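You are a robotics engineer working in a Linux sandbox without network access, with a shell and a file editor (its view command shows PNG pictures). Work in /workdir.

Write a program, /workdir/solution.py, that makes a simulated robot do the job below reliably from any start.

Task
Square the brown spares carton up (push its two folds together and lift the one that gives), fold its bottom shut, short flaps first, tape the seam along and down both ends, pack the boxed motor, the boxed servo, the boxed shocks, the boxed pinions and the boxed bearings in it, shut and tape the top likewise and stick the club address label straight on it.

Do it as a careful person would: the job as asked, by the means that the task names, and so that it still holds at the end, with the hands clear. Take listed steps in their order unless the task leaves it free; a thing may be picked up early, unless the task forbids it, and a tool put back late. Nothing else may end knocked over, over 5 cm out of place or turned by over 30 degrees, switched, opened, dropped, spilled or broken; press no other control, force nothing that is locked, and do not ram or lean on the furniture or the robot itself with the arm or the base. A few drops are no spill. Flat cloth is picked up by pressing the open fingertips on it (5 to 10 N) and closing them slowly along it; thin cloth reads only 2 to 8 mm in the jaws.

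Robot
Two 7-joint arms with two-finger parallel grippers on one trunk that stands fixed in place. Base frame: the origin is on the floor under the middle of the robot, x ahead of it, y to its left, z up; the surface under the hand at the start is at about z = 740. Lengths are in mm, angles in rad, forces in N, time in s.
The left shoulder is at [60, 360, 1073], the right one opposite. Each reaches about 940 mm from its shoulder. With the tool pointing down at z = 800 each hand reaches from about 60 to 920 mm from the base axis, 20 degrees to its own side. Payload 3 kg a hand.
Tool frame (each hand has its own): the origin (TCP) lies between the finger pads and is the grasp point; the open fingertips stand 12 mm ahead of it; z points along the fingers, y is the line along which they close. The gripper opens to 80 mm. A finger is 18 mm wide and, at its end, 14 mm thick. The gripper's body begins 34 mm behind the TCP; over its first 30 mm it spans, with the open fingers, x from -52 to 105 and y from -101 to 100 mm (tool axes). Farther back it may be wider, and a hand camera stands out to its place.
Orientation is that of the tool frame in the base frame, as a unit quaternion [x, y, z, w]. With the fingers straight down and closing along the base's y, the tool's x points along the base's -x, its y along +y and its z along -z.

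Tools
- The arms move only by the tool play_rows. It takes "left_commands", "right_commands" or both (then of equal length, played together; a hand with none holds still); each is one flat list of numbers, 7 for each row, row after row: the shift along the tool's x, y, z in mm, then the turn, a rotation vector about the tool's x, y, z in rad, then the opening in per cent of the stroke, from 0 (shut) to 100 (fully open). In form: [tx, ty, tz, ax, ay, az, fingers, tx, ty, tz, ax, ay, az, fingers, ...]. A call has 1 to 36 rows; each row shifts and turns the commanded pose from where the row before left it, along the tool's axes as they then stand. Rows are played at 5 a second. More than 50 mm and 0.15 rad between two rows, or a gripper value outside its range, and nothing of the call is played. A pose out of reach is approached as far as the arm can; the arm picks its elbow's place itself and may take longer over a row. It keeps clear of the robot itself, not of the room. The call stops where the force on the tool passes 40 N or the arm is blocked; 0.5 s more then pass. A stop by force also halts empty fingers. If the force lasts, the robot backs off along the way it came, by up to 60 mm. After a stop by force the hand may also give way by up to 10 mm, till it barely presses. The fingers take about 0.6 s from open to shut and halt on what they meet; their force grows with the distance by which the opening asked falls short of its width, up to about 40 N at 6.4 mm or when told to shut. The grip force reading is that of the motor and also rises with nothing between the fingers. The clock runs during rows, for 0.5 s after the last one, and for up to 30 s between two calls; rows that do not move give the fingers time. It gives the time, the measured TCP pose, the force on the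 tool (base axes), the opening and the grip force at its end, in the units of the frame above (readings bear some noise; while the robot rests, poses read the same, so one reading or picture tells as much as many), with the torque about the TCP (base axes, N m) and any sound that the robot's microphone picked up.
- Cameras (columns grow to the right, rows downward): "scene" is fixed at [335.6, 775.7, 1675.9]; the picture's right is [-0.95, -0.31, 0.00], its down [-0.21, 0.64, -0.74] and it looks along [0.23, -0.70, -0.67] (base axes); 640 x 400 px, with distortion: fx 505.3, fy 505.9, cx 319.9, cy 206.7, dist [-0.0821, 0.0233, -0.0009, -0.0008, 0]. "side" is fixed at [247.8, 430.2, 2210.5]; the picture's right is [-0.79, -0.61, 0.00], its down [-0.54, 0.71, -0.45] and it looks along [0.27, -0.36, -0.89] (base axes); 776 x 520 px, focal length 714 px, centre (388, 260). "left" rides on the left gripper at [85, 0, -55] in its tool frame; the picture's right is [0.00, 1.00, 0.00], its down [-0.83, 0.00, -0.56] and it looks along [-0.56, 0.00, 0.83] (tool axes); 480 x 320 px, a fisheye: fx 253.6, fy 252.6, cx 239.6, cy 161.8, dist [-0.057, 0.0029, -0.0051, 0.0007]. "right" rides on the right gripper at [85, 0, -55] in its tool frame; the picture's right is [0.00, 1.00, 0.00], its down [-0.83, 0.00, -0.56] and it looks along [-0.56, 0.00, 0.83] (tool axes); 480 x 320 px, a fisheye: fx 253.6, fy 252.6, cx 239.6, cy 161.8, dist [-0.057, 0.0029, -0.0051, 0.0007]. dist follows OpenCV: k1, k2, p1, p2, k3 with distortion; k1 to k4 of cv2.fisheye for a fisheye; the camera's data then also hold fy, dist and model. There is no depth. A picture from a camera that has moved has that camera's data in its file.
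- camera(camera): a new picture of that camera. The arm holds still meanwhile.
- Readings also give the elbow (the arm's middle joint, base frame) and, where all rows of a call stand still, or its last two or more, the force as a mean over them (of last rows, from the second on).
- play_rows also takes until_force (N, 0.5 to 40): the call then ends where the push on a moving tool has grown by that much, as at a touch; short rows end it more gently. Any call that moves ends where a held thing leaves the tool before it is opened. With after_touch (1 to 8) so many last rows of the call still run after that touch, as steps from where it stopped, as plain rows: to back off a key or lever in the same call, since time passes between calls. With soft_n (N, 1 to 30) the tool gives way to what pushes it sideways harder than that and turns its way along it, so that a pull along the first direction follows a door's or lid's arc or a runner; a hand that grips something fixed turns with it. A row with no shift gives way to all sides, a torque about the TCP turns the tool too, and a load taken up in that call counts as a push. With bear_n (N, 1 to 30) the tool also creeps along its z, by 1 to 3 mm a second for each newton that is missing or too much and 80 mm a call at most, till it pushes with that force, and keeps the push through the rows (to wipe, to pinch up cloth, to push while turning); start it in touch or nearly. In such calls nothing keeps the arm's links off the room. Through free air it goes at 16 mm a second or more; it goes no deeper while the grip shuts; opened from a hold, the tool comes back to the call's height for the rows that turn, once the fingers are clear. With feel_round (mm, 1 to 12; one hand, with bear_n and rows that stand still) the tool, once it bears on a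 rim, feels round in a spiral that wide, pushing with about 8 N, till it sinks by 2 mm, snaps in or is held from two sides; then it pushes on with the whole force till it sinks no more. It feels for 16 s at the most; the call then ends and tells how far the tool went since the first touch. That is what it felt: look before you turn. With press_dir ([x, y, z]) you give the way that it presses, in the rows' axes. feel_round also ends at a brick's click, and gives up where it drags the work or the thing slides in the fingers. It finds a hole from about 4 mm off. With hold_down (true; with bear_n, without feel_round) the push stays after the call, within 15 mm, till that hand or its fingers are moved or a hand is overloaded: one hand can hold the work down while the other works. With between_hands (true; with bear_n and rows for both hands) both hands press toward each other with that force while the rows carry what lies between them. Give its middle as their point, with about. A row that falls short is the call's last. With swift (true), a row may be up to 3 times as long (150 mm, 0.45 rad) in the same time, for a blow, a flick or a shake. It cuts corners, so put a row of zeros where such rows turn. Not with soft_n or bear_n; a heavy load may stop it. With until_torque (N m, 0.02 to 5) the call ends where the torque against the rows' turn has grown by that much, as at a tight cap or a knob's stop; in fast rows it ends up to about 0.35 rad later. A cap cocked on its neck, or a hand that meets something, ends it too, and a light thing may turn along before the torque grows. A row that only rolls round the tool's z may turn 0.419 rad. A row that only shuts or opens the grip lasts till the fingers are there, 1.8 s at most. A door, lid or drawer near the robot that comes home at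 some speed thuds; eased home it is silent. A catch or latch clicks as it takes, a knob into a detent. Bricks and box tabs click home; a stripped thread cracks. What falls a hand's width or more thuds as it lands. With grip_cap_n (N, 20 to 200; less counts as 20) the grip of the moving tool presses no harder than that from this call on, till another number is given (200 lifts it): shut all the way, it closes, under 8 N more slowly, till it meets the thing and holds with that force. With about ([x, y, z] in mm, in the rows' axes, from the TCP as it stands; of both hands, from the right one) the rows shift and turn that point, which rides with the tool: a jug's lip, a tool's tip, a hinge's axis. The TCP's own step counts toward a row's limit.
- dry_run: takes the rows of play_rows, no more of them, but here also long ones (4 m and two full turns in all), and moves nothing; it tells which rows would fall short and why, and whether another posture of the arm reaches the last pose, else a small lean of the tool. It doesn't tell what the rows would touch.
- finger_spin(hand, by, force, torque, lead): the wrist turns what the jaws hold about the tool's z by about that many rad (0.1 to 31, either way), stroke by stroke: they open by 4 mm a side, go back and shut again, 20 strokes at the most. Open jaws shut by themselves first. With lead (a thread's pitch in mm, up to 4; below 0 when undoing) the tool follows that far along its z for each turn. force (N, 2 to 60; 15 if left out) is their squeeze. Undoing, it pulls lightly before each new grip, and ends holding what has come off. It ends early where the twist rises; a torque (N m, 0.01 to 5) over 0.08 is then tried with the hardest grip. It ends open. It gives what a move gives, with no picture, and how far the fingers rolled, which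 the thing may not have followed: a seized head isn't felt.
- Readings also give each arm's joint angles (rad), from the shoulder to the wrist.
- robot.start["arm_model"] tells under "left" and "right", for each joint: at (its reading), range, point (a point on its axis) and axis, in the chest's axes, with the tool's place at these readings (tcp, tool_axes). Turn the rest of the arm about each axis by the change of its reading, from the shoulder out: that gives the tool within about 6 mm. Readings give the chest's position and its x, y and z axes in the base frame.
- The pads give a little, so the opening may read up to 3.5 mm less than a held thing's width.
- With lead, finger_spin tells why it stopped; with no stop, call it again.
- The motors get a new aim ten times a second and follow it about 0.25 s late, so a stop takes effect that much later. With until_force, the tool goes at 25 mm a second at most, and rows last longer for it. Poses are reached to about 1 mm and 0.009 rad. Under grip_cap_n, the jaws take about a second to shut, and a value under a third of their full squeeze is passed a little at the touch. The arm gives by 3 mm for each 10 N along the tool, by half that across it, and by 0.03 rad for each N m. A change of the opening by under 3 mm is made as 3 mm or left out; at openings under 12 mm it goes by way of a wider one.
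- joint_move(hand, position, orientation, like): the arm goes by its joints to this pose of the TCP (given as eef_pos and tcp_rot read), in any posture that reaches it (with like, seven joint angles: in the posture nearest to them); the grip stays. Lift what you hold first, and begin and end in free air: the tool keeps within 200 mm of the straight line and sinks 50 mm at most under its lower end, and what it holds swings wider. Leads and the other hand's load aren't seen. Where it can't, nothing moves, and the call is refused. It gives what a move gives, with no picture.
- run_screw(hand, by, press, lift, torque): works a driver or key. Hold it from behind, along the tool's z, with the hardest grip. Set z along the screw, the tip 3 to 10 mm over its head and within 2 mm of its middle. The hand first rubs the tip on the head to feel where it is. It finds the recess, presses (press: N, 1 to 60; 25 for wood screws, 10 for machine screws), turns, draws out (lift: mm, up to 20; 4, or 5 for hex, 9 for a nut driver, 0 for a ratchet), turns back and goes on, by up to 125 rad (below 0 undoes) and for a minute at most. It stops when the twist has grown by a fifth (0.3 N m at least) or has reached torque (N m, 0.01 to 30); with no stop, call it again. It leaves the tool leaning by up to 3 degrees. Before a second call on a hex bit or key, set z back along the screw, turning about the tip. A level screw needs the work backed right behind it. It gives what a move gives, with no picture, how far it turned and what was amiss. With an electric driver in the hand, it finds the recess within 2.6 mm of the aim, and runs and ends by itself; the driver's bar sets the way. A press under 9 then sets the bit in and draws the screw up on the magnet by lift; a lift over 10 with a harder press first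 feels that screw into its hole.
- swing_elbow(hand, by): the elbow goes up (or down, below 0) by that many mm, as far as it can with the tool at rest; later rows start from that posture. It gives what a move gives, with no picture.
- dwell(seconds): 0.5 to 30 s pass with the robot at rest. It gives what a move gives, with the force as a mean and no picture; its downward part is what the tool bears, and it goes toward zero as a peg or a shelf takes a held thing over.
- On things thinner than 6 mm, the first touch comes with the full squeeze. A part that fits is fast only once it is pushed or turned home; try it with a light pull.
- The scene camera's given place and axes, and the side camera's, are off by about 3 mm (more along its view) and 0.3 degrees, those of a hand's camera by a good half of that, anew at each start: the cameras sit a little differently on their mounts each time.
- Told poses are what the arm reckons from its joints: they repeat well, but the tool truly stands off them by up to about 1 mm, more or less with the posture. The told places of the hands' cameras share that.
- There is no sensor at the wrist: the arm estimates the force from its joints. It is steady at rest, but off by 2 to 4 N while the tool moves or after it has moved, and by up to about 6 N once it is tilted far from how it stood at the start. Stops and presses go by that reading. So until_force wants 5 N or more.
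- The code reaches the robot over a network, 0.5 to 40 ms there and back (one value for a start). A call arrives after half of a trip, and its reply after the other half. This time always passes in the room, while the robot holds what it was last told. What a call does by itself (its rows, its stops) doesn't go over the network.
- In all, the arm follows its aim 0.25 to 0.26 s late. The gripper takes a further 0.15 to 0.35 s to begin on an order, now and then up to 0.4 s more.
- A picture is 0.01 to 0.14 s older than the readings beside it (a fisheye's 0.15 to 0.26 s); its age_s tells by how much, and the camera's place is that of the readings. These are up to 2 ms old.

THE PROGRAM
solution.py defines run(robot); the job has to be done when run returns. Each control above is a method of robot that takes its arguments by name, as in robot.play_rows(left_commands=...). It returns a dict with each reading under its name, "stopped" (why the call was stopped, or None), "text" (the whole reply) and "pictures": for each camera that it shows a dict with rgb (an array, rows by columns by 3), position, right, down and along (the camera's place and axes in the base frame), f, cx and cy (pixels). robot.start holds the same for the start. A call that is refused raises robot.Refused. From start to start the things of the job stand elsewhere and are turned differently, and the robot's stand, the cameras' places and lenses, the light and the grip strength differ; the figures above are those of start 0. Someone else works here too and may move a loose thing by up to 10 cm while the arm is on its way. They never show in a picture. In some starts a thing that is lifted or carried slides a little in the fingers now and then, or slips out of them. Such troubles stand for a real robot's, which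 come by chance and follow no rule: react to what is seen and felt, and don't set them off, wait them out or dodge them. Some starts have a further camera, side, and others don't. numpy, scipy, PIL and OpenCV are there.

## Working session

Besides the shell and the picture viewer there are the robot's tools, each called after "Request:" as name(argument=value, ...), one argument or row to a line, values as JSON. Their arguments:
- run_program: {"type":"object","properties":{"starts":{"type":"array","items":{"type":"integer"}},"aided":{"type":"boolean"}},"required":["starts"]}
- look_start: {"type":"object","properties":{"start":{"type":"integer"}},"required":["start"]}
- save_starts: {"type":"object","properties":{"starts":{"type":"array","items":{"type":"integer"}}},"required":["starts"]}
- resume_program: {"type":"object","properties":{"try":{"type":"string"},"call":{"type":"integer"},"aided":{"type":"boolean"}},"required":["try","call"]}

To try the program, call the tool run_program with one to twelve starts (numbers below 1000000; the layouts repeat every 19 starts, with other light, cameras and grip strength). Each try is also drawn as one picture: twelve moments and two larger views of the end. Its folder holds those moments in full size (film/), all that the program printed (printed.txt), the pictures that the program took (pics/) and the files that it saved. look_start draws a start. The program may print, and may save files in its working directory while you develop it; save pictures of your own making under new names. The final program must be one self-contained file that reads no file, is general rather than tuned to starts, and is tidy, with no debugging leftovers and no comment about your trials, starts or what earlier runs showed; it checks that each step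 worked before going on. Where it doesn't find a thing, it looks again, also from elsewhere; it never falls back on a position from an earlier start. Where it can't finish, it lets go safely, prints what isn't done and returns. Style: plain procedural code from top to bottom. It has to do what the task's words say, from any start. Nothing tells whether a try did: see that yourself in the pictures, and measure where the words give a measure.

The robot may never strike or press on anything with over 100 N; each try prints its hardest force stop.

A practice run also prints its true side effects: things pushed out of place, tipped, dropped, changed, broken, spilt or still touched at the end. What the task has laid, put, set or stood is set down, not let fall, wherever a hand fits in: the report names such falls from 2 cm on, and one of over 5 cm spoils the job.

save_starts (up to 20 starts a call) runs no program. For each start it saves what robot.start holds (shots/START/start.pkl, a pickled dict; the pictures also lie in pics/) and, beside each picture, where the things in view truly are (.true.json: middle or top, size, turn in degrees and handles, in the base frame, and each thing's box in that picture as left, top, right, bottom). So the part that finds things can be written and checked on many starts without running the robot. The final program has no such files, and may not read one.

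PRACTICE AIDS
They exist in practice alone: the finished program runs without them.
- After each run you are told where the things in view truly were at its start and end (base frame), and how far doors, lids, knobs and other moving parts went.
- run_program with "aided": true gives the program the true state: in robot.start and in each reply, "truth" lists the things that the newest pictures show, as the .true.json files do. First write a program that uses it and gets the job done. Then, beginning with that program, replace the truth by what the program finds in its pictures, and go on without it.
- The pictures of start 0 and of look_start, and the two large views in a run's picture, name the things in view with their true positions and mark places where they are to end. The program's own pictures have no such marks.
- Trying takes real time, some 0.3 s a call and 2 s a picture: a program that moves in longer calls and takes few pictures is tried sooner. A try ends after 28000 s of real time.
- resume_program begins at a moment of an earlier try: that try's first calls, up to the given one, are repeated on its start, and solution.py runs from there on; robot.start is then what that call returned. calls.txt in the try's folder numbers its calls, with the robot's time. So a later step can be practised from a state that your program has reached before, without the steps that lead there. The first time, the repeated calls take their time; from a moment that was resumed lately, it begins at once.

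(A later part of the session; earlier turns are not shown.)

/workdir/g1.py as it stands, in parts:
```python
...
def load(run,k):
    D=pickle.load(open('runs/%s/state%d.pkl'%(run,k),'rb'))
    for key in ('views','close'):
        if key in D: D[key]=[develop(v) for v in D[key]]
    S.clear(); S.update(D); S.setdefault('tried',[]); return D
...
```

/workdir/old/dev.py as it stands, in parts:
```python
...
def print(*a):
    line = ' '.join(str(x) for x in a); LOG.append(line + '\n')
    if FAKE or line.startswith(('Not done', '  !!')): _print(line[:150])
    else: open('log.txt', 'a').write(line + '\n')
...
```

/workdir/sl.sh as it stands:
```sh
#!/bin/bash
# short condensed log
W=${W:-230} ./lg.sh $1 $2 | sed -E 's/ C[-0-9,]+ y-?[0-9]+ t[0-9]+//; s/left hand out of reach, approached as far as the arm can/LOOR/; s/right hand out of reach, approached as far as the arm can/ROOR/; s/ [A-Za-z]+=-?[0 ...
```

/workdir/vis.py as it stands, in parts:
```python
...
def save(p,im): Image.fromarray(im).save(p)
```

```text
truly, parts that move: rear left buggy wheel turns from 0 (shut) to 360 (open) degrees: -0 at the start, -0 to -0 on the way, -0 at the end; brown spares carton front bottom flap turns from 90 (shut) to 0 (open) degrees: 0 at the start, -93.2 to 90.3 on the way, 90 at the end; brown spares carton left bottom flap turns from 90 (shut) to 0 (open) degrees: 0 at the start, 0 to 144.3 on the way, 89.8 at the end; brown spares carton back bottom flap turns from 90 (shut) to 0 (open) degrees: 0 at the start, -91.9 to 90.3 on the way, 90 at the end; brown spares carton right bottom flap turns from 90 (shut) to 0 (open) degrees: -0 at the start, -0 to 146.5 on the way, 89.7 at the end; rear right buggy wheel turns from 0 (shut) to 360 (open) degrees: -0 at the start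, -0 to -0 on the way, -0 at the end; brown spares carton left wall turns from 90 (shut) to 0 (open) degrees: 2 at the start, 2 to 133 on the way, 88.7 at the end; brown spares carton back wall turns from 90 (shut) to 0 (open) degrees: 178 at the start, 47 to 178 on the way, 91.3 at the end
Stopped: the label is not on its feeder. Not done: stick the label on.

start 119: the program ran to its end; ended at 1166 s after 598 calls; force stops 1, the hardest at 40 N; side effects: boxed servo was let fall 4 cm into its place; picture: runs/086_start119/film.png
truly, at the start (base frame, mm): boxed motor middle [590.0, 178.0, 760.0], turned 47.0 degrees; brown spares carton inside top [597.0, -45.0, 813.0], turned -156.0 degrees; boxed servo middle [493.0, 48.0, 753.0], turned -78.0 degrees; boxed shocks middle [732.0, 63.0, 751.0], turned 36.0 degrees; boxed pinions middle [610.0, 102.0, 750.0], turned -93.0 degrees; boxed bearings middle [410.0, 19.0, 752.0], turned -55.0 degrees; club address label middle [817.0, 186.0, 815.0], turned -97.0 degrees; blue battery strap middle [598.0, 255.0, 747.0], turned 0.0 degrees; long stick pack middle [578.0, 319.0, 752.0], turned 0.0 degrees; red finned motor clamp middle [732.0, 257.0, 757.0], turned -90.0 degrees; rear left buggy wheel middle [533.0, 415.0, 802.0], turned to -0.0 degrees (shut 0.0, open 360.0); silver buggy motor middle [712.0, 321.0, 758.0], turned 0.0 degrees; rear right buggy wheel middle [707.0, 415.0, 802.0], turned to -0.0 degrees (shut 0.0, open 360.0); brown spares carton back top flap middle [522.0, -221.0, 751.0], turned to 0.0 degrees (shut 90.0, open 0.0); red tape gun middle [636.0, -353.0, 769.0], turned 14.0 degrees; brown spares carton right top flap middle [493.0, -229.0, 744.0], turned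 to -0.0 degrees (shut 90.0, open 0.0)
truly, at the end (base frame, mm): brown spares carton middle [586.0, -177.0, 792.0], turned 161.0 degrees; boxed motor middle [595.0, -143.0, 765.0], turned -110.0 degrees; brown spares carton inside top [609.0, -109.0, 748.0], turned 161.0 degrees; boxed servo middle [609.0, -93.0, 756.0], turned 71.0 degrees; boxed shocks middle [613.0, -90.0, 780.0], turned 72.0 degrees; boxed pinions middle [599.0, -143.0, 795.0], turned 162.0 degrees; boxed bearings middle [613.0, -94.0, 803.0], turned -17.0 degrees; club address label middle [615.0, -83.0, 845.0], turned -109.0 degrees; brown spares carton front top flap middle [597.0, -143.0, 843.0], turned to 90.2 degrees (shut 90.0, open 0.0); rear left buggy wheel middle [532.0, 416.0, 802.0], turned to 5.7 degrees (shut 0.0, open 360.0); long stick pack middle [578.0, 319.0, 752.0], turned 0.0 degrees; blue battery strap middle [598.0, 255.0, 747.0], turned 0.0 degrees; yellow capped oil middle [586.0, -532.0, 791.0], turned -90.0 degrees; red tape gun middle [642.0, -351.0, 769.0], turned 15.0 degrees; brown spares carton right top flap middle [543.0, -85.0, 839.0], turned to 90.0 degrees (shut 90.0, open 0.0); brown spares carton left top flap middle [668.0, -130.0, 839.0], turned to 90.0 degrees (shut 90.0, open 0.0)
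truly, parts that move: rear left buggy wheel turns from 0 (shut) to 360 (open) degrees: -0 at the start, -0 to 19.9 on the way, 5.7 at the end; rear right buggy wheel turns from 0 (shut) to 360 (open) degrees: -0 at the start, -0 to -0 on the way, 0 at the end; brown spares carton back top flap turns from 90 (shut) to 0 (open) degrees: 0 at the start, -120.4 to 90.3 on the way, 90.3 at the end; brown spares carton right top flap turns from 90 (shut) to 0 (open) degrees: -0 at the start, -84.2 to 147.9 on the way, 90 at the end; brown spares carton left wall turns from 90 (shut) to 0 (open) degrees: 2 at the start, 2 to 133.2 on the way, 87.3 at the end; brown spares carton left top flap turns from 90 (shut) to 0 (open) degrees: 0 at the start, -84.6 to 147.3 on the way, 90 at the end; brown spares carton front top flap turns from 90 (shut) to 0 (open) degrees: 0 at the start, -124.2 to 90.3 on the way, 90.2 at the end; brown spares carton left bottom flap turns from 90 (shut) to 0 (open) degrees: 0 at the start, 0 to 145.8 on the way, 89.7 at the end
Stopped: out of reach. Not done: stick the label on.

start 120: the program ran to its end; ended at 1073 s after 535 calls; force stops 0; side effects: boxed motor was let fall 3 cm into its place; boxed servo was let fall 3 cm into its place; boxed shocks was let fall 2 cm into its place; picture: runs/086_start120/film.png
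truly, at the start (base frame, mm): brown spares carton middle [641.0, -80.0, 742.0], turned -78.0 degrees; boxed motor middle [519.0, 142.0, 760.0], turned 39.0 degrees; brown spares carton inside top [597.0, -90.0, 813.0], turned -78.0 degrees; boxed servo middle [512.0, 43.0, 753.0], turned 109.0 degrees; boxed shocks middle [655.0, 166.0, 751.0], turned -78.0 degrees; boxed pinions middle [695.0, 87.0, 750.0], turned -89.0 degrees; boxed bearings middle [634.0, 76.0, 752.0], turned 177.0 degrees; club address label middle [857.0, 144.0, 815.0], turned -88.0 degrees; brown spares carton back bottom flap middle [586.0, -235.0, 751.0], turned to 0.0 degrees (shut 90.0, open 0.0); brown spares carton right bottom flap middle [597.0, -264.0, 744.0], turned to -0.0 degrees (shut 90.0, open 0.0); brown spares carton back wall middle [671.0, -217.0, 751.0], turned to 178.0 degrees (shut 90.0, open 0.0); brown spares carton right wall middle [677.0, -246.0, 744.0], turned to 2.0 degrees (shut 90.0, open 0.0); brown spares carton front bottom flap middle [556.0, -99.0, 742.0], turned to 0.0 degrees (shut 90.0, open 0.0); brown spares carton back top flap middle [755.0, -198.0, 751.0], turned to 0.0 degrees (shut 90.0, open 0.0); brown spares carton left bottom flap middle [554.0, -68.0, 748.0], turned to 0.0 degrees (shut 90.0, open 0.0); red tape gun middle [724.0, -398.0, 769.0], turned 10.0 degrees
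truly, at the end (base frame, mm): brown spares carton middle [550.0, -148.0, 792.0], turned 177.0 degrees; boxed motor middle [550.0, -115.0, 765.0], turned 88.0 degrees; brown spares carton inside top [554.0, -77.0, 748.0], turned 177.0 degrees; boxed servo middle [554.0, -60.0, 756.0], turned 87.0 degrees; boxed shocks middle [552.0, -60.0, 780.0], turned -93.0 degrees; boxed pinions middle [549.0, -115.0, 795.0], turned 176.0 degrees; boxed bearings middle [553.0, -60.0, 803.0], turned -3.0 degrees; club address label middle [558.0, -52.0, 845.0], turned -93.0 degrees; brown spares carton front top flap middle [552.0, -113.0, 843.0], turned to 90.2 degrees (shut 90.0, open 0.0); rear left buggy wheel middle [583.0, 415.0, 802.0], turned to -0.0 degrees (shut 0.0, open 360.0); brown spares carton back top flap middle [554.0, -40.0, 843.0], turned to 90.3 degrees (shut 90.0, open 0.0); brown spares carton back wall middle [556.0, -5.0, 792.0], turned to 90.6 degrees (shut 90.0, open 0.0); long stick pack middle [628.0, 319.0, 752.0], turned 0.0 degrees; yellow capped oil middle [636.0, -532.0, 791.0], turned -90.0 degrees; brown spares carton right top flap middle [487.0, -73.0, 839.0], turned to 90.0 degrees (shut 90.0, open 0.0); blue battery strap middle [648.0, 255.0, 747.0], turned 0.0 degrees
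truly, parts that move: brown spares carton back bottom flap turns from 90 (shut) to 0 (open) degrees: 0 at the start, -90.4 to 90.3 on the way, 90 at the end; brown spares carton right bottom flap turns from 90 (shut) to 0 (open) degrees: -0 at the start, -0 to 143.6 on the way, 89.7 at the end; brown spares carton back wall turns from 90 (shut) to 0 (open) degrees: 178 at the start, 46.2 to 178 on the way, 90.6 at the end; brown spares carton right wall turns from 90 (shut) to 0 (open) degrees: 2 at the start, 2 to 133.8 on the way, 89.4 at the end; brown spares carton front bottom flap turns from 90 (shut) to 0 (open) degrees: 0 at the start, -94.7 to 90.3 on the way, 90 at the end; brown spares carton back top flap turns from 90 (shut) to 0 (open) degrees: 0 at the start, -117.9 to 90.3 on the way, 90.3 at the end; brown spares carton left bottom flap turns from 90 (shut) to 0 (open) degrees: 0 at the start, 0 to 141.2 on the way, 89.7 at the end; rear left buggy wheel turns from 0 (shut) to 360 (open) degrees: -0 at the start, -0 to -0 on the way, -0 at the end

start 121: the program ran to its end; ended at 1140 s after 568 calls; force stops 0; side effects: boxed servo was let fall 4 cm into its place; picture: runs/086_start121/film.png
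truly, at the start (base frame, mm): brown spares carton middle [607.0, -143.0, 742.0], turned -76.0 degrees; boxed motor middle [498.0, 145.0, 760.0], turned -74.0 degrees; brown spares carton inside top [563.0, -153.0, 813.0], turned -76.0 degrees; boxed servo middle [676.0, 45.0, 753.0], turned 9.0 degrees; boxed shocks middle [709.0, 120.0, 751.0], turned -93.0 degrees; boxed pinions middle [523.0, 13.0, 750.0], turned -152.0 degrees; boxed bearings middle [799.0, -31.0, 752.0], turned 171.0 degrees; club address label middle [816.0, 144.0, 815.0], turned -94.0 degrees; brown spares carton back bottom flap middle [557.0, -299.0, 751.0], turned to 0.0 degrees (shut 90.0, open 0.0); brown spares carton back wall middle [640.0, -278.0, 751.0], turned to 178.0 degrees (shut 90.0, open 0.0); rear left buggy wheel middle [533.0, 365.0, 802.0], turned to -0.0 degrees (shut 0.0, open 360.0); blue battery strap middle [598.0, 205.0, 747.0], turned 0.0 degrees; long stick pack middle [578.0, 269.0, 752.0], turned 0.0 degrees; brown spares carton front bottom flap middle [523.0, -163.0, 742.0], turned to 0.0 degrees (shut 90.0, open 0.0); red tape gun middle [674.0, -448.0, 769.0], turned 10.0 degrees; brown spares carton left bottom flap middle [520.0, -133.0, 748.0], turned to 0.0 degrees (shut 90.0, open 0.0)
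truly, at the end (base frame, mm): brown spares carton middle [563.0, -195.0, 792.0], turned 178.0 degrees; boxed motor middle [564.0, -162.0, 763.0], turned -91.0 degrees; brown spares carton inside top [565.0, -124.0, 748.0], turned 178.0 degrees; boxed servo middle [566.0, -103.0, 756.0], turned 90.0 degrees; boxed shocks middle [566.0, -105.0, 780.0], turned 88.0 degrees; boxed pinions middle [564.0, -162.0, 793.0], turned 179.0 degrees; boxed bearings middle [566.0, -102.0, 803.0], turned -2.0 degrees; club address label middle [567.0, -95.0, 845.0], turned -92.0 degrees; rear left buggy wheel middle [533.0, 365.0, 802.0], turned to 1.9 degrees (shut 0.0, open 360.0); brown spares carton back top flap middle [564.0, -87.0, 843.0], turned to 90.3 degrees (shut 90.0, open 0.0); yellow capped oil middle [586.0, -582.0, 791.0], turned -90.0 degrees; brown spares carton front top flap middle [564.0, -160.0, 843.0], turned to 90.3 degrees (shut 90.0, open 0.0); long stick pack middle [578.0, 269.0, 752.0], turned 0.0 degrees; blue battery strap middle [598.0, 205.0, 747.0], turned 0.0 degrees; brown spares carton back wall middle [565.0, -52.0, 792.0], turned to 90.7 degrees (shut 90.0, open 0.0); brown spares carton right top flap middle [498.0, -121.0, 839.0], turned to 90.0 degrees (shut 90.0, open 0.0)
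truly, parts that move: brown spares carton back bottom flap turns from 90 (shut) to 0 (open) degrees: 0 at the start, -94.6 to 90.4 on the way, 90 at the end; brown spares carton back wall turns from 90 (shut) to 0 (open) degrees: 178 at the start, 45.4 to 178 on the way, 90.7 at the end; rear left buggy wheel turns from 0 (shut) to 360 (open) degrees: -0 at the start, -0 to 9.3 on the way, 1.9 at the end; brown spares carton front bottom flap turns from 90 (shut) to 0 (open) degrees: 0 at the start, -95.2 to 90.4 on the way, 90 at the end; brown spares carton left bottom flap turns from 90 (shut) to 0 (open) degrees: 0 at the start, 0 to 144.4 on the way, 89.7 at the end; rear right buggy wheel turns from 0 (shut) to 360 (open) degrees: -0 at the start, -0 to -0 on the way, 0 at the end; brown spares carton left wall turns from 90 (shut) to 0 (open) degrees: 2 at the start, 2 to 134.6 on the way, 89.3 at the end; brown spares carton left top flap turns from 90 (shut) to 0 (open) degrees: 0 at the start, -83.5 to 151.5 on the way, 91.4 at the end

start 125: the program ran to its end; ended at 471 s after 354 calls; force stops 0; side effects: none; picture: runs/086_start125/film.png
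truly, at the start (base frame, mm): brown spares carton middle [520.0, -183.0, 742.0], turned -107.0 degrees; boxed motor middle [691.0, -30.0, 760.0], turned -114.0 degrees; brown spares carton inside top [477.0, -170.0, 813.0], turned -107.0 degrees; boxed servo middle [441.0, 39.0, 753.0], turned 172.0 degrees; boxed shocks middle [717.0, -210.0, 751.0], turned -28.0 degrees; boxed pinions middle [598.0, -18.0, 750.0], turned -13.0 degrees; boxed bearings middle [811.0, -107.0, 752.0], turned 22.0 degrees; club address label middle [836.0, 22.0, 815.0], turned -74.0 degrees; brown spares carton back top flap middle [561.0, -342.0, 751.0], turned to 0.0 degrees (shut 90.0, open 0.0); brown spares carton back wall middle [479.0, -317.0, 751.0], turned to 178.0 degrees (shut 90.0, open 0.0); brown spares carton right top flap middle [549.0, -370.0, 744.0], turned to -0.0 degrees (shut 90.0, open 0.0); brown spares carton right wall middle [470.0, -346.0, 744.0], turned to 2.0 degrees (shut 90.0, open 0.0); brown spares carton back bottom flap middle [396.0, -291.0, 751.0], turned to 0.0 degrees (shut 90.0, open 0.0); brown spares carton right bottom flap middle [391.0, -321.0, 744.0], turned to -0.0 degrees (shut 90.0, open 0.0); brown spares carton front top flap middle [603.0, -208.0, 742.0], turned to 0.0 degrees (shut 90.0, open 0.0); rear right buggy wheel middle [707.0, 265.0, 802.0], turned to -0.0 degrees (shut 0.0, open 360.0)
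truly, at the end (base frame, mm): brown spares carton middle [520.0, -183.0, 742.0], turned -107.0 degrees; boxed motor middle [691.0, -30.0, 760.0], turned -114.0 degrees; brown spares carton inside top [477.0, -170.0, 813.0], turned -107.0 degrees; boxed servo middle [441.0, 39.0, 753.0], turned 172.0 degrees; boxed shocks middle [717.0, -210.0, 751.0], turned -28.0 degrees; boxed pinions middle [598.0, -18.0, 750.0], turned -13.0 degrees; boxed bearings middle [811.0, -107.0, 752.0], turned 22.0 degrees; club address label middle [836.0, 22.0, 815.0], turned -74.0 degrees; rear left buggy wheel middle [533.0, 265.0, 802.0], turned to -0.0 degrees (shut 0.0, open 360.0); long stick pack middle [578.0, 169.0, 752.0], turned 0.0 degrees; blue battery strap middle [598.0, 105.0, 747.0], turned 0.0 degrees; brown spares carton right top flap middle [549.0, -370.0, 744.0], turned to -0.0 degrees (shut 90.0, open 0.0); brown spares carton right wall middle [470.0, -346.0, 744.0], turned to 2.0 degrees (shut 90.0, open 0.0); brown spares carton back wall middle [479.0, -317.0, 751.0], turned to 178.0 degrees (shut 90.0, open 0.0); brown spares carton back top flap middle [561.0, -342.0, 751.0], turned to 0.0 degrees (shut 90.0, open 0.0); brown spares carton right bottom flap middle [391.0, -321.0, 744.0], turned to -0.0 degrees (shut 90.0, open 0.0)
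truly, parts that move: brown spares carton back top flap turns from 90 (shut) to 0 (open) degrees: 0 at the start, 0 to 0 on the way, 0 at the end; brown spares carton back wall turns from 90 (shut) to 0 (open) degrees: 178 at the start, 178 to 178 on the way, 178 at the end; brown spares carton right top flap turns from 90 (shut) to 0 (open) degrees: -0 at the start, -0 to -0 on the way, -0 at the end; brown spares carton right wall turns from 90 (shut) to 0 (open) degrees: 2 at the start, 2 to 2 on the way, 2 at the end; brown spares carton back bottom flap turns from 90 (shut) to 0 (open) degrees: 0 at the start, 0 to 0 on the way, 0 at the end; brown spares carton right bottom flap turns from 90 (shut) to 0 (open) degrees: -0 at the start, -0 to -0 on the way, -0 at the end; brown spares carton front top flap turns from 90 (shut) to 0 (open) degrees: 0 at the start, 0 to 0 on the way, 0 at the end; rear right buggy wheel turns from 0 (shut) to 360 (open) degrees: -0 at the start, -0 to -0 on the way, -0 at the end
Stopped: the boxes could not be cleared from the work place. Not done: make room, square the carton up, stand it bottom up, open the bottom flaps, fold the bottom, tape the bottom, turn the carton over, open the top flaps, pack the boxes, fold the top, tape the top, stick the label on.

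start 130: the program ran to its end; ended at 1193 s after 619 calls; force stops 1, the hardest at 40 N; side effects: boxed motor was let fall 3 cm into its place; boxed servo was let fall 4 cm into its place; boxed shocks was let fall 2 cm into its place; picture: runs/086_start130/film.png
truly, at the start (base frame, mm): brown spares carton middle [601.0, -69.0, 742.0], turned -77.0 degrees; boxed motor middle [566.0, 166.0, 760.0], turned -83.0 degrees; brown spares carton inside top [557.0, -78.0, 813.0], turned -77.0 degrees; boxed servo middle [479.0, 73.0, 753.0], turned 162.0 degrees; boxed shocks middle [440.0, 202.0, 751.0], turned -61.0 degrees; boxed pinions middle [582.0, 81.0, 750.0], turned -78.0 degrees; boxed bearings middle [648.0, 80.0, 752.0], turned 15.0 degrees; club address label middle [807.0, 199.0, 815.0], turned -101.0 degrees; brown spares carton back bottom flap middle [547.0, -224.0, 751.0], turned to 0.0 degrees (shut 90.0, open 0.0); long stick pack middle [578.0, 319.0, 752.0], turned 0.0 degrees; rear left buggy wheel middle [533.0, 415.0, 802.0], turned to -0.0 degrees (shut 0.0, open 360.0); brown spares carton front bottom flap middle [517.0, -88.0, 742.0], turned to 0.0 degrees (shut 90.0, open 0.0); brown spares carton back wall middle [631.0, -205.0, 751.0], turned to 178.0 degrees (shut 90.0, open 0.0); blue battery strap middle [598.0, 255.0, 747.0], turned 0.0 degrees; brown spares carton left bottom flap middle [514.0, -57.0, 748.0], turned to 0.0 degrees (shut 90.0, open 0.0); rear right buggy wheel middle [707.0, 415.0, 802.0], turned to -0.0 degrees (shut 0.0, open 360.0)
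truly, at the end (base frame, mm): brown spares carton middle [555.0, -146.0, 792.0], turned 178.0 degrees; boxed motor middle [555.0, -113.0, 765.0], turned -91.0 degrees; brown spares carton inside top [557.0, -74.0, 748.0], turned 178.0 degrees; boxed servo middle [558.0, -60.0, 756.0], turned -92.0 degrees; boxed shocks middle [558.0, -61.0, 780.0], turned -92.0 degrees; boxed pinions middle [554.0, -111.0, 795.0], turned 88.0 degrees; boxed bearings middle [558.0, -61.0, 803.0], turned -3.0 degrees; club address label middle [555.0, -47.0, 845.0], turned -91.0 degrees; rear left buggy wheel middle [533.0, 415.0, 802.0], turned to -0.0 degrees (shut 0.0, open 360.0); brown spares carton front top flap middle [556.0, -110.0, 843.0], turned to 90.3 degrees (shut 90.0, open 0.0); long stick pack middle [578.0, 319.0, 752.0], turned 0.0 degrees; blue battery strap middle [598.0, 255.0, 747.0], turned 0.0 degrees; brown spares carton back top flap middle [557.0, -38.0, 843.0], turned to 90.3 degrees (shut 90.0, open 0.0); yellow capped oil middle [586.0, -532.0, 791.0], turned -90.0 degrees; brown spares carton back wall middle [558.0, -2.0, 792.0], turned to 90.5 degrees (shut 90.0, open 0.0); brown spares carton right top flap middle [491.0, -72.0, 839.0], turned to 90.0 degrees (shut 90.0, open 0.0)
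truly, parts that move: brown spares carton back bottom flap turns from 90 (shut) to 0 (open) degrees: 0 at the start, -92.2 to 90.3 on the way, 90 at the end; rear left buggy wheel turns from 0 (shut) to 360 (open) degrees: -0 at the start, -0 to -0 on the way, -0 at the end; brown spares carton front bottom flap turns from 90 (shut) to 0 (open) degrees: 0 at the start, -94.5 to 90.3 on the way, 90 at the end; brown spares carton back wall turns from 90 (shut) to 0 (open) degrees: 178 at the start, 46 to 178 on the way, 90.5 at the end; brown spares carton left bottom flap turns from 90 (shut) to 0 (open) degrees: 0 at the start, 0 to 142.2 on the way, 89.7 at the end; rear right buggy wheel turns from 0 (shut) to 360 (open) degrees: -0 at the start, -0 to -0 on the way, -0 at the end; brown spares carton left wall turns from 90 (shut) to 0 (open) degrees: 2 at the start, 2 to 134 on the way, 89.5 at the end; brown spares carton back top flap turns from 90 (shut) to 0 (open) degrees: 0 at the start, -117.7 to 90.4 on the way, 90.3 at the end

start 132: the program ran to its end; ended at 488 s after 322 calls; force stops 0; side effects: none; picture: runs/086_start132/film.png
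truly, at the start (base frame, mm): boxed motor middle [468.0, 131.0, 760.0], turned 0.0 degrees; brown spares carton inside top [603.0, -23.0, 813.0], turned -163.0 degrees; boxed servo middle [573.0, 121.0, 753.0], turned -104.0 degrees; boxed shocks middle [772.0, 62.0, 751.0], turned -119.0 degrees; boxed pinions middle [649.0, 137.0, 750.0], turned 96.0 degrees; boxed bearings middle [832.0, -40.0, 752.0], turned 56.0 degrees; club address label middle [871.0, 142.0, 815.0], turned -91.0 degrees; rear left buggy wheel middle [583.0, 415.0, 802.0], turned to -0.0 degrees (shut 0.0, open 360.0); long stick pack middle [628.0, 319.0, 752.0], turned 0.0 degrees; blue battery strap middle [648.0, 255.0, 747.0], turned 0.0 degrees; brown spares carton back top flap middle [507.0, -189.0, 751.0], turned to 0.0 degrees (shut 90.0, open 0.0); brown spares carton front top flap middle [641.0, -149.0, 742.0], turned to 0.0 degrees (shut 90.0, open 0.0); brown spares carton right top flap middle [477.0, -194.0, 744.0], turned to -0.0 degrees (shut 90.0, open 0.0); brown spares carton left top flap middle [668.0, -136.0, 748.0], turned to 0.0 degrees (shut 90.0, open 0.0); brown spares carton left bottom flap middle [621.0, 22.0, 748.0], turned to 0.0 degrees (shut 90.0, open 0.0); brown spares carton front bottom flap middle [591.0, 17.0, 742.0], turned to 0.0 degrees (shut 90.0, open 0.0)
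truly, at the end (base frame, mm): brown spares carton middle [616.0, -66.0, 742.0], turned -163.0 degrees; boxed motor middle [450.0, 270.0, 760.0], turned 45.0 degrees; brown spares carton inside top [603.0, -23.0, 813.0], turned -163.0 degrees; boxed servo middle [467.0, 392.0, 753.0], turned -135.0 degrees; boxed shocks middle [383.0, 134.0, 751.0], turned 0.0 degrees; boxed pinions middle [718.0, 140.0, 750.0], turned 90.0 degrees; boxed bearings middle [509.0, 489.0, 752.0], turned 90.0 degrees; club address label middle [871.0, 142.0, 815.0], turned -91.0 degrees; brown spares carton back top flap middle [507.0, -189.0, 751.0], turned to 0.0 degrees (shut 90.0, open 0.0); long stick pack middle [628.0, 319.0, 752.0], turned 0.0 degrees; brown spares carton right top flap middle [477.0, -194.0, 744.0], turned to -0.0 degrees (shut 90.0, open 0.0); blue battery strap middle [648.0, 255.0, 747.0], turned 0.0 degrees; yellow capped oil middle [636.0, -532.0, 791.0], turned -90.0 degrees; orange towel middle [407.0, -559.0, 760.0], its own corners [[422.0, -566.0, 743.0], [497.0, -494.0, 743.0], [444.0, -485.0, 775.0], [430.0, -713.0, 759.0]], 29% lying open; red tape gun middle [713.0, -347.0, 769.0], turned 3.0 degrees; blue capped oil middle [636.0, -588.0, 791.0], turned -90.0 degrees
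truly, parts that move: rear left buggy wheel turns from 0 (shut) to 360 (open) degrees: -0 at the start, -0 to -0 on the way, -0 at the end; brown spares carton back top flap turns from 90 (shut) to 0 (open) degrees: 0 at the start, 0 to 0 on the way, 0 at the end; brown spares carton front top flap turns from 90 (shut) to 0 (open) degrees: 0 at the start, 0 to 0 on the way, 0 at the end; brown spares carton right top flap turns from 90 (shut) to 0 (open) degrees: -0 at the start, -0 to -0 on the way, -0 at the end; brown spares carton left top flap turns from 90 (shut) to 0 (open) degrees: 0 at the start, 0 to 0 on the way, 0 at the end; brown spares carton left bottom flap turns from 90 (shut) to 0 (open) degrees: 0 at the start, 0 to 0 on the way, 0 at the end; brown spares carton front bottom flap turns from 90 (shut) to 0 (open) degrees: 0 at the start, 0 to 0 on the way, 0 at the end; brown spares carton back wall turns from 90 (shut) to 0 (open) degrees: 178 at the start, 178 to 178 on the way, 178 at the end
Stopped: the boxes could not be cleared from the work place. Not done: make room, square the carton up, stand it bottom up, open the bottom flaps, fold the bottom, tape the bottom, turn the carton over, open the top flaps, pack the boxes, fold the top, tape the top, stick the label on.
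```

```bash
cd /workdir; for s in 114 116 119; do echo "--- $s"; C=200 ./sl.sh 086_start$s 12; done; cat lg.sh
```

```text
--- 114
== 12 stick the label on call 591 07:05:36
* club address label 869 181 5 0.82 err -1, 3, 1
 598 peel_label:8 L-2,-1,2 w0.4 R0,2,0 w79.9 !! stopped in row 2 left hand: FORCE 40 N 
* MISSED fetch_label stopped in row 2 left hand: FORCE 40 N 
* club address label 913 21 -31 0.02 err 167, -148, -37
* club address label 818 94 51 0.05 err 42, -77, -44
* FAILED Failed'the label is not on its feeder'
--- 116
== 12 stick the label on call 500 07:05:06
* club address label 853 206 -9 0.77 err 0, 1, 0
 506 peel_label:7 L0,3,0 w16.2 R0,1,-1 w80.0 !! stopped in row 4 left hand: FORCE 40 N 
* MISSED fetch_label stopped in row 4 left hand: FORCE 40 N 
* club address label 916 40 -37 0.06 err 180, -182, -26
* club address label 936 26 -40 0.03 err 171, -190, -29
* FAILED Failed'the label is not on its feeder'
--- 119
== 12 stick the label on call 562 07:06:58
* club address label 817 187 -7 0.72 err -0, 1, 0
 593 find_carton:7 L-2,-1,1 w80.0 R1,2,-2 w79.8 !! LOOR: row 3 row 3: joint 5, 6 at its end 1 is at the shoulder; 
* FAILED Short'out of reach'
 595 draw_back:6 L-2,-1,0 w80.0 R-1,-1,-3 w79.8 !! LOOR: row 1 row 1: joint 5, 6 at its end 1 is at the shoulder; 
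 596 rest:6 L-2,-1,0 w80.0 R1,3,-3 w79.8 !! LOOR: row 1 row 1: joint 5, 6 at its end 1 is at the shoulder; short b
#!/bin/bash
# ./lg.sh run [from_stage] : condensed log (vision lines shortened, stops shown)
awk "/^== ${2:-0} /,0" runs/$1/log.txt | grep -E '^[=*]|!!' | sed -E 's/array|np.float64//g; s/[][()]//g; s/ +/ /g; s/\. / /g; s/\.,/,/g; s/ [0-9.]+s$//; s/boxed //' | cut -c1-${W:-150}
```

```bash
cd /workdir && for s in 114 116 120 130 121; do echo "--- $s"; awk '/^== 12 /,0' runs/086_start$s/log.txt | sed -E 's/ C\[.*t[0-9]+//; s/ [A-Za-z]+=-?[0-9]+//g' | cut -c1-150 | head -14; done; grep -n "label" runs/086_start114/calls.txt | head -3; sed -n '594,599p' runs/086_start114/calls.txt | cut -c1-250
```

```text
--- 114
== 12 stick the label on call 591  07:05:36
 592 fetch_label:3 L-2,-1,2 w79.7 R-1,1,0 w79.9 
 593 fetch_label:4 L-2,-1,2 w79.7 R-1,1,0 w79.9 
* club address label [869. 181.] 5 0.82 () err (array([-1.,  3.]), 1)
 595 peel_label:4 L-1,-2,2 w39.6 R-1,1,0 w79.9 
 596 peel_label:5 L-3,-3,2 w39.6 R0,1,0 w79.9 
 597 peel_label:7 L-3,-1,2 w15.5 R-1,1,0 w79.9 
 598 peel_label:8 L-2,-1,2 w0.4 R0,2,0 w79.9 !! stopped in row 2 (left hand): the force on the tool passed its limit at 40 N (the readings are from af
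* MISSED fetch_label stopped in row 2 (left hand): the force on the tool passed its limit at 40 N (the readings are from 
 599 draw_back:4 L-3,-2,0 w50.1 R0,2,0 w79.9 
 600 draw_back:6 L-2,-2,1 w50.1 R0,2,0 w79.9 
 601 lift_hands:3 L-2,-3,1 w50.1 R0,3,-2 w79.9 
 602 rest:6 L1,1,0 w79.9 R0,1,0 w79.9 
 603 fetch_label:3 L-2,-2,3 w79.9 R-1,1,0 w79.9 
--- 116
== 12 stick the label on call 500  07:05:06
 501 fetch_label:3 L1,2,1 w80.0 R1,1,-1 w80.0 
 502 fetch_label:4 L0,4,2 w80.0 R1,0,-1 w80.0 
* club address label [853. 206.] -9 0.77 () err (array([0., 1.]), 0)
 504 peel_label:4 L0,2,0 w40.0 R-1,1,-1 w80.0 
 505 peel_label:5 L1,2,1 w40.0 R-1,0,-1 w80.0 
 506 peel_label:7 L0,3,0 w16.2 R0,1,-1 w80.0 !! stopped in row 4 (left hand): the force on the tool passed its limit at 40 N (the readings are from af
* MISSED fetch_label stopped in row 4 (left hand): the force on the tool passed its limit at 40 N (the readings are from 
 507 draw_back:4 L0,3,1 w16.1 R0,1,-1 w80.0 
 508 draw_back:6 L0,2,0 w16.1 R0,1,-1 w80.0 
 509 lift_hands:3 L-1,2,0 w16.1 R0,1,0 w80.0 
 510 rest:6 L1,3,0 w80.0 R0,1,0 w80.0 
 511 posture:3 L0,0,1 w80.0 R1,1,0 w80.0 
 512 fetch_label:3 L1,2,0 w80.0 R0,0,0 w80.0 
--- 120
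== 12 stick the label on call 500  07:03:07
 501 fetch_label:3 L2,2,-1 w80.0 R1,2,-2 w80.0 
 502 fetch_label:4 L2,2,0 w80.0 R1,2,-2 w80.0 
* club address label [854. 146.] 2 0.77 () err (array([-3.,  2.]), 0)
 504 peel_label:4 L1,2,0 w40.0 R1,2,-2 w80.0 
 505 peel_label:5 L1,2,0 w40.0 R1,1,-2 w80.0 
 506 peel_label:7 L2,1,0 w16.0 R1,1,-1 w80.0 
 507 peel_label:8 L2,3,15 w0.5 R1,1,-2 w80.0 
 508 peel_label:9 L3,2,0 w0.3 R1,1,-2 w80.0 
 509 peel_label:10 L3,1,-1 w0.3 R2,1,-2 w80.0 
 510 fetch_label:11 L3,1,-1 w0.3 R2,1,-2 w80.0 
 512 stick_label:8 L3,1,-1 w0.3 R2,1,-2 w80.0 
 513 stick_label:9 L3,2,10 w0.3 R1,1,-3 w80.0 
 514 stick_label:10 L3,2,8 w0.3 R0,0,-1 w39.9 
--- 130
== 12 stick the label on call 572  07:05:24
 573 fetch_label:3 L-2,-1,-2 w80.1 R-1,1,0 w79.8 
 574 fetch_label:4 L-2,-2,-2 w80.1 R-1,1,0 w79.8 
* club address label [807. 199.] -11 0.83 () err (array([-0., -0.]), 0)
 576 peel_label:4 L-1,0,-4 w39.9 R-1,1,0 w79.8 
 577 peel_label:5 L-1,-2,-1 w39.9 R-1,1,0 w79.8 
 578 peel_label:7 L-1,-1,-2 w15.9 R-1,2,0 w79.8 
 579 peel_label:8 L1,-2,2 w0.3 R-1,1,0 w79.8 !! stopped in row 1 (left hand): the force on the tool passed its limit at 40 N (the readings are from af
* MISSED fetch_label stopped in row 1 (left hand): the force on the tool passed its limit at 40 N (the readings are from 
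 580 draw_back:4 L0,0,-2 w50.4 R-1,0,0 w79.8 
 581 draw_back:6 L-2,-1,-1 w50.4 R-2,1,0 w79.8 
 582 lift_hands:3 L-1,-1,-2 w50.4 R-2,1,0 w79.8 
 583 rest:6 L-1,1,2 w80.1 R-1,0,2 w79.8 
 584 fetch_label:3 L-2,-1,-1 w80.1 R-1,0,2 w79.8 
--- 121
== 12 stick the label on call 533  07:04:48
 534 fetch_label:3 L1,2,0 w79.9 R-2,1,-1 w79.9 
 535 fetch_label:4 L1,1,0 w79.9 R-2,1,-1 w79.9 
* club address label [816. 145.] -4 0.78 () err (array([-0.,  1.]), 0)
 537 peel_label:4 L0,0,-3 w39.9 R-2,1,-1 w79.9 
 538 peel_label:5 L-1,0,-3 w39.9 R-1,1,-2 w79.9 
 539 peel_label:7 L0,0,-3 w15.8 R-1,1,-2 w79.9 
 540 peel_label:8 L3,1,7 w0.3 R-2,1,-2 w79.9 
 541 peel_label:9 L1,0,-3 w0.3 R-1,1,-2 w79.9 
 542 peel_label:10 L2,0,-3 w0.3 R-1,0,-2 w79.9 
 543 fetch_label:11 L1,0,-3 w0.3 R0,0,-2 w79.9 
 545 stick_label:8 L2,0,-2 w0.3 R-1,1,-3 w79.9 
 546 stick_label:9 L1,1,0 w0.3 R-1,1,-3 w79.9 
 547 stick_label:10 L0,1,-1 w0.3 R-2,0,-2 w39.9 
594 1117.5 s camera
595 1119.7 s play_rows
596 1122.8 s play_rows
597 1124.5 s play_rows
598 1125.7 s play_rows
599 1127.6 s play_rows
```

```bash
cd /workdir && cat pv.py; python3 - <<'E'
import pickle,glob
p,T=pickle.load(open('runs/086_start114/pic0594_left.pkl','rb'))
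for k,v in T.items():
    if 'label' in k or 'feeder' in k: print(k,v)
E
ls runs/086_start114/ | grep -v 'pic0\|fit0' | head -30; ls runs/086_start114/pic06*; grep -n "LABEL\|def find_label" -A0 see.py; sed -n '/def find_label/,/^$/p' see.py
```

```text
import pickle,glob,sys,numpy as np
from PIL import Image
# pv.py run n1 n2 ... : montage of pictures by call number
run=sys.argv[1]; f=[glob.glob('runs/%s/pic%04d_*.pkl'%(run,int(n)))[0] if ':' not in n else glob.glob('runs/%s/pic%04d_*.pkl'%(n.split(':')[0],int(n.split(':')[1])))[0] for n in sys.argv[2:]]
cols=min(3,len(f)) if len(f)!=4 else 2
W=Image.new('RGB',(480*cols,320*((len(f)+cols-1)//cols)))
for i,x in enumerate(f): W.paste(Image.fromarray(pickle.load(open(x,'rb'))[0]['rgb']),(480*(i%cols),320*(i//cols)))
W.save('v/a.png')
club address label {'name': 'club address label', 'centre': [870.0, 178.0, 815.0], 'size': [76.0, 114.0, 0.0], 'yaw': -86.0, 'tilt': 0, 'foot_top_z': [814.0, 816.0]}
label feeder {'name': 'label feeder', 'centre': [896.0, 180.0, 777.0], 'size': [120.0, 118.0, 75.0], 'yaw': -86.0, 'tilt': 0, 'foot_top_z': [740.0, 815.0]}
calls.txt
film
film.png
log.txt
pics
printed.txt
solution.py
state0.pkl
state1.pkl
state10.pkl
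state11.pkl
state12.pkl
state2.pkl
state3.pkl
state4.pkl
state5.pkl
state6.pkl
state7.pkl
state8.pkl
state9.pkl
runs/086_start114/pic0605_left.pkl
runs/086_start114/pic0608_left.pkl
143:def find_label(views, near=(850, 130), span=220):
def find_label(views, near=(850, 130), span=220):
    """The label, with its dark feeder behind and beside it: its middle, the heading of its long side and the score."""
    grid, fits = plane(np.array([*near[:2], 815]), span + 70, 3.0), [(None, 0, 0)]
    for view in views:
        local = lambda layer, cells: cv2.blur(sample(view, layer, grid), (cells, cells))
        for guess in peaks(local('paper', 23) * local('dark', 47) * local('wood', 71), grid, 4):
            top, yaw, score = fit_solid(view, ('paper',), [block((-57, 57), (-38, 38), (0,))], guess, 40, np.arange(-60, 61, 6.0), 0)
            feeder = [share(view, 'dark', top + rot(Z, yaw) @ [x, y, 0], yaw, *size)
                      for x, y, size in ((74, 0, (18, 100)), (20, 52, (100, 12)), (20, -52, (100, 12)))]
            fits.append((top, yaw, score * min(feeder)))
    return max(fits, key=lambda fit: fit[2])
```

```bash
cd /workdir && python3 - <<'E'
import pickle
from PIL import Image
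a=pickle.load(open('runs/086_start114/pic0594_left.pkl','rb'))[0]['rgb']
b=pickle.load(open('runs/086_start114/pic0605_left.pkl','rb'))[0]['rgb']
c=pickle.load(open('runs/086_start116/pic0503_left.pkl','rb'))[0]['rgb']
import glob
d=pickle.load(open(sorted(glob.glob('runs/086_start116/pic05*_left.pkl'))[1],'rb'))[0]['rgb']
W=Image.new('RGB',(1440,960))
for i,x in enumerate((a,b,c,d)): W.paste(Image.fromarray(x).resize((720,480),Image.LANCZOS),(720*(i%2),480*(i//2)))
W.save('v/a.png')
E
cat exp_label.py | head -60
```

```text
STAGE=0
FAKE=False
def lab(tag,cam='right'):
    snap(cam); wait(.5)
    t=[t for t in S['read'].get('truth',[]) if not FAKE and t['name']=='club address label']
    print(tag, t and (t[0]['centre'],t[0]['yaw'],t[0]['tilt']), width('left'), np.round(force('left')),np.round(force('right')), S['heard']); S['heard']=[]
def run(robot):
    begin(robot)
    top=np.array([572,-91,843.]); a=X; b=Y; pitch=45
    spot=top+28*b+2.5*Z
    R=tool(a*cos(pitch)-Z*sin(pitch),b)
    held=lambda t,up=0: at(spot+57*a+94*(-a*cos(t)+Z*sin(t))+up*Z,R,[0,0,12])
    S['grip'].update(left=0,right=40)
    travel(right=camera_pose(np.array([590,-290,930.]),[570,-60,860],-Z))
    move(left=shifted('left',50*Z))
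    travel(left=held(56,40))
    move(left=held(56,0),speed=30)
    move(left=[held(t) for t in range(56,29,-4)],speed=30)
    move(left=[held(t) for t in np.linspace(32,9,6)],speed=30)
    press=lambda x,up: pusher(spot+x*a,a,28,0,up+4)
    travel(right=pusher(spot+120*a-120*b,heading(-45),15,0,120))
    travel(right=press(44,40)); move(right=press(44,-3),speed=30); lab('pressed','left')
    S['grip'].update(left=14)
    move(left=shifted('left',5*Z+4*a),speed=10); jaws(left=14); lab('open','left')
    move(left=shifted('left',-40*a+5*Z),speed=20); lab('back','left')
    move(left=shifted('left',-80*a+60*Z),speed=80); 
    for x in (22,0,-22,-44):
        move(right=[shifted('right',12*Z),press(x,9)],speed=80); move(right=press(x,-4),speed=30); lab('dab%d'%x,'left')
    move(right=press(-44,60),speed=60); lab('end','left')
```

View /workdir/v/a.png

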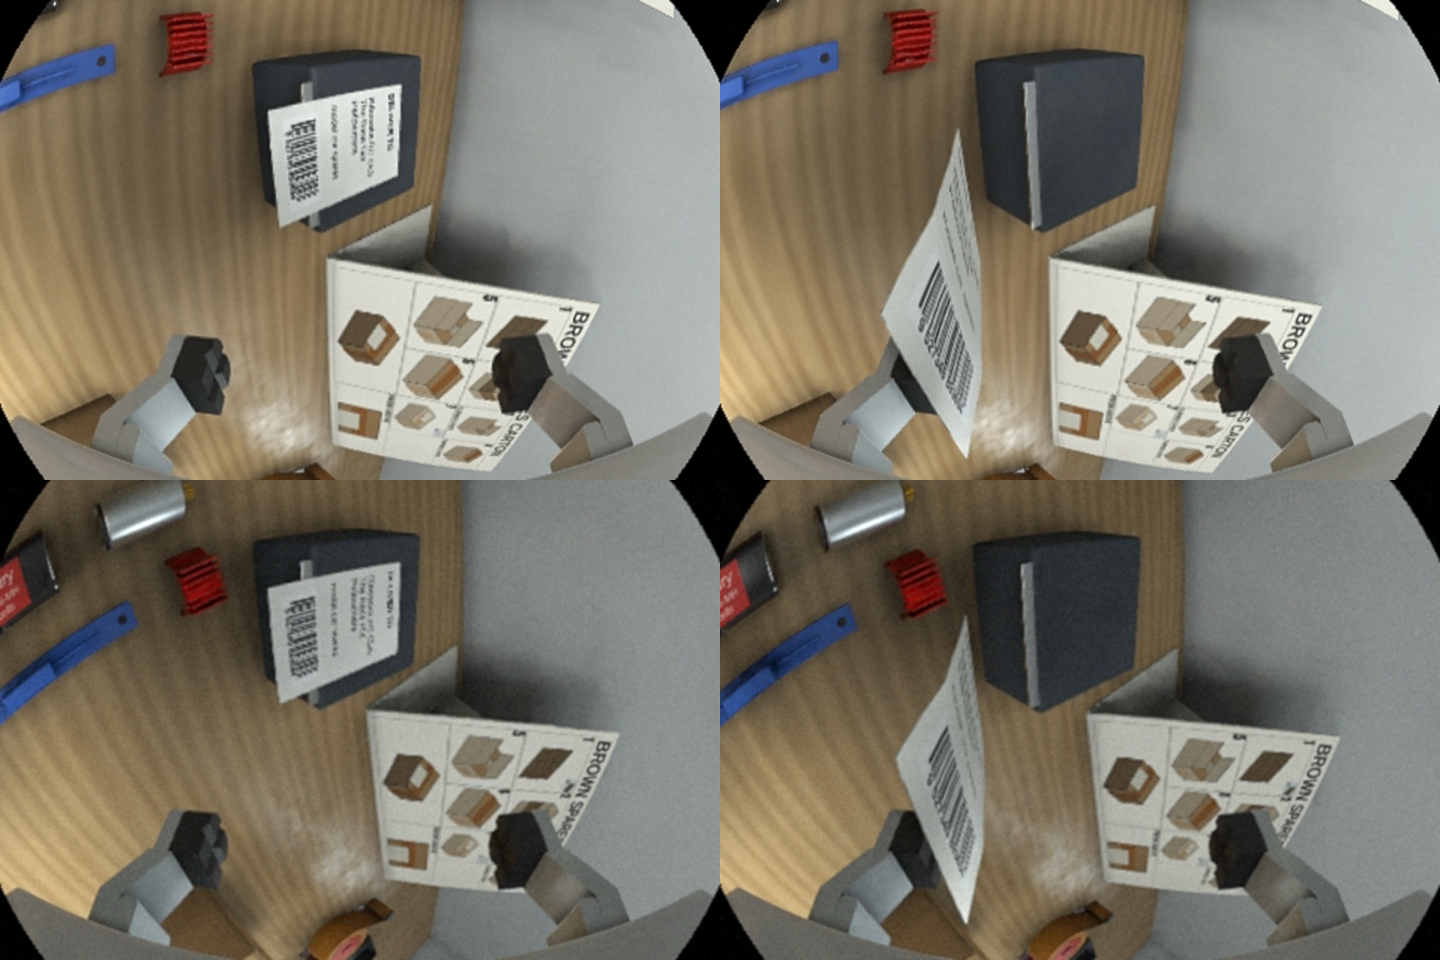

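```bash
cd /workdir && C=170 ./sl.sh 086_start119 9 | grep -v 'hover\|tape share' | tail -42; awk '/^== 12 /,0' runs/086_start119/log.txt | grep -A1 -B3 ' q ' | head -8 | cut -c1-260
```

```text
== 9 pack the boxes call 326 06:57:16
* motor 399 500 136 0.93 err 0, -0, 1
* carton 606 -108 843 -16.5 40.64 843, -72, -42, -4 err 1, 0, 0, 0.5
* servo 430 260 1 0.86 err 1, -1, 1
* MISSED pack_box the fingers hold nothing
* carton 606 -108 843 -16.5 40.03 843, -72, -42, -4 err 1, 1, 0, 0.5
* servo 388 299 -1 0.92 err 2, -1, 0
* MISSED pack_box the box has moved
* carton 606 -108 843 -16.5 39.86 843, -72, -42, -4 err 1, 1, 0, 0.5
* servo 387 301 -2 0.93 err 1, 1, -1
* carton 606 -108 843 -16.5 39.34 843, -72, -42, -4 err 1, 1, 0, 0.5
* shocks 450 370 0 0.95 err 0, 0, 0
* carton 606 -108 843 -16.5 40.95 843, -72, -42, -4 err 1, 1, 0, 0.5
* pinions 380 398 136 0.68 err -1, -2, 1
* carton 606 -108 843 -16.5 39.43 843, -72, -42, -4 err 1, 0, 0, 0.5
* bearings 340 122 1 0.83 err 1, 2, 0
* carton 606 -108 843 -16.5 39.58 843, -72, -42, -4 err 1, 0, 0, 0.5
== 10 fold the top call 457 07:02:18
* carton 606 -108 843 -19.0 33.86 843, -72, 88, -2 err 0, -0, 0, 0.0
* carton 606 -107 843 -19.0 27.28 843, 41, 88, -2 err -0, 1, 0, 0.0
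== 11 tape the top call 487 07:04:18
* red tape gun 638 -353 15 0.93 1, err -0, 0, 1
* carton 606 -108 843 -19.0 29.71 843, 90, 88, -2 err -1, -0, 0, 0.0
* red tape gun 642 -351 15 0.93 1, err -0, 0, 0
== 12 stick the label on call 562 07:06:58
* club address label 817 187 -7 0.72 err -0, 1, 0
 593 find_carton:7 L-2,-1,1 w80.0 R1,2,-2 w79.8 !! LOOR: row 3 row 3: joint 5, 6 at its end 1 is at the shoulder; 
* FAILED Short'out of reach'
 595 draw_back:6 L-2,-1,0 w80.0 R-1,-1,-3 w79.8 !! LOOR: row 1 row 1: joint 5, 6 at its end 1 is at the shoulder; 
 596 rest:6 L-2,-1,0 w80.0 R1,3,-3 w79.8 !! LOOR: row 1 row 1: joint 5, 6 at its end 1 is at the shoulder; short b
 590 stick_label:20 L-1,-1,0 w14.2 R-3,-2,10 w39.7 C[586,-177,793] y161 t90 Kbf=90 Ktf=90 fbf=90 ftf=90 ltf=90 rtf=90 rw=87 
 591 stick_label:21 L-1,0,-1 w14.2 R-1,1,-2 w39.8 C[586,-177,792] y161 t90 Kbf=90 Ktf=90 ftf=90 ltf=90 rtf=90 rw=87 
 592 lift_hands:3 L-2,-2,-1 w14.2 R1,1,-2 w39.8 C[586,-177,792] y161 t90 Kbf=90 Ktf=90 ftf=90 ltf=90 rtf=90 rw=87 
   q [1.576, 0.415, -0.986, 1.766, -2.855, -0.572, 1.864] [128.0, 190.0, 1343.9] [0.134, 0.262, 0.241, 1.775, 0.204, 1.358, -2.128] [215.0, -319.0, 1358.0]
 593 find_carton:7 L-2,-1,1 w80.0 R1,2,-2 w79.8 C[586,-177,792] y161 t90 Ktf=90 fbf=90 ftf=90 ltf=90 rtf=90 rw=87 !! left hand out of reach, approached as far as the arm can: row 3 (row 3: joint 5, 6 at its end (1 is at the shoulder); short by 7.0 mm and 0.035
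* FAILED Short('out of reach')
 594 draw_back:4 L-2,-1,1 w80.0 R1,1,-2 w79.8 C[586,-177,792] y161 t90 Ktf=90 fbf=90 ftf=90 ltf=90 rtf=90 rw=87 
   q [1.585, 0.414, -0.993, 1.765, -2.859, -0.578, 1.866] [127.1, 190.8, 1343.8] [0.133, 0.258, 0.243, 1.752, 0.202, 1.382, -2.126] [213.9, -319.0, 1358.0]
```

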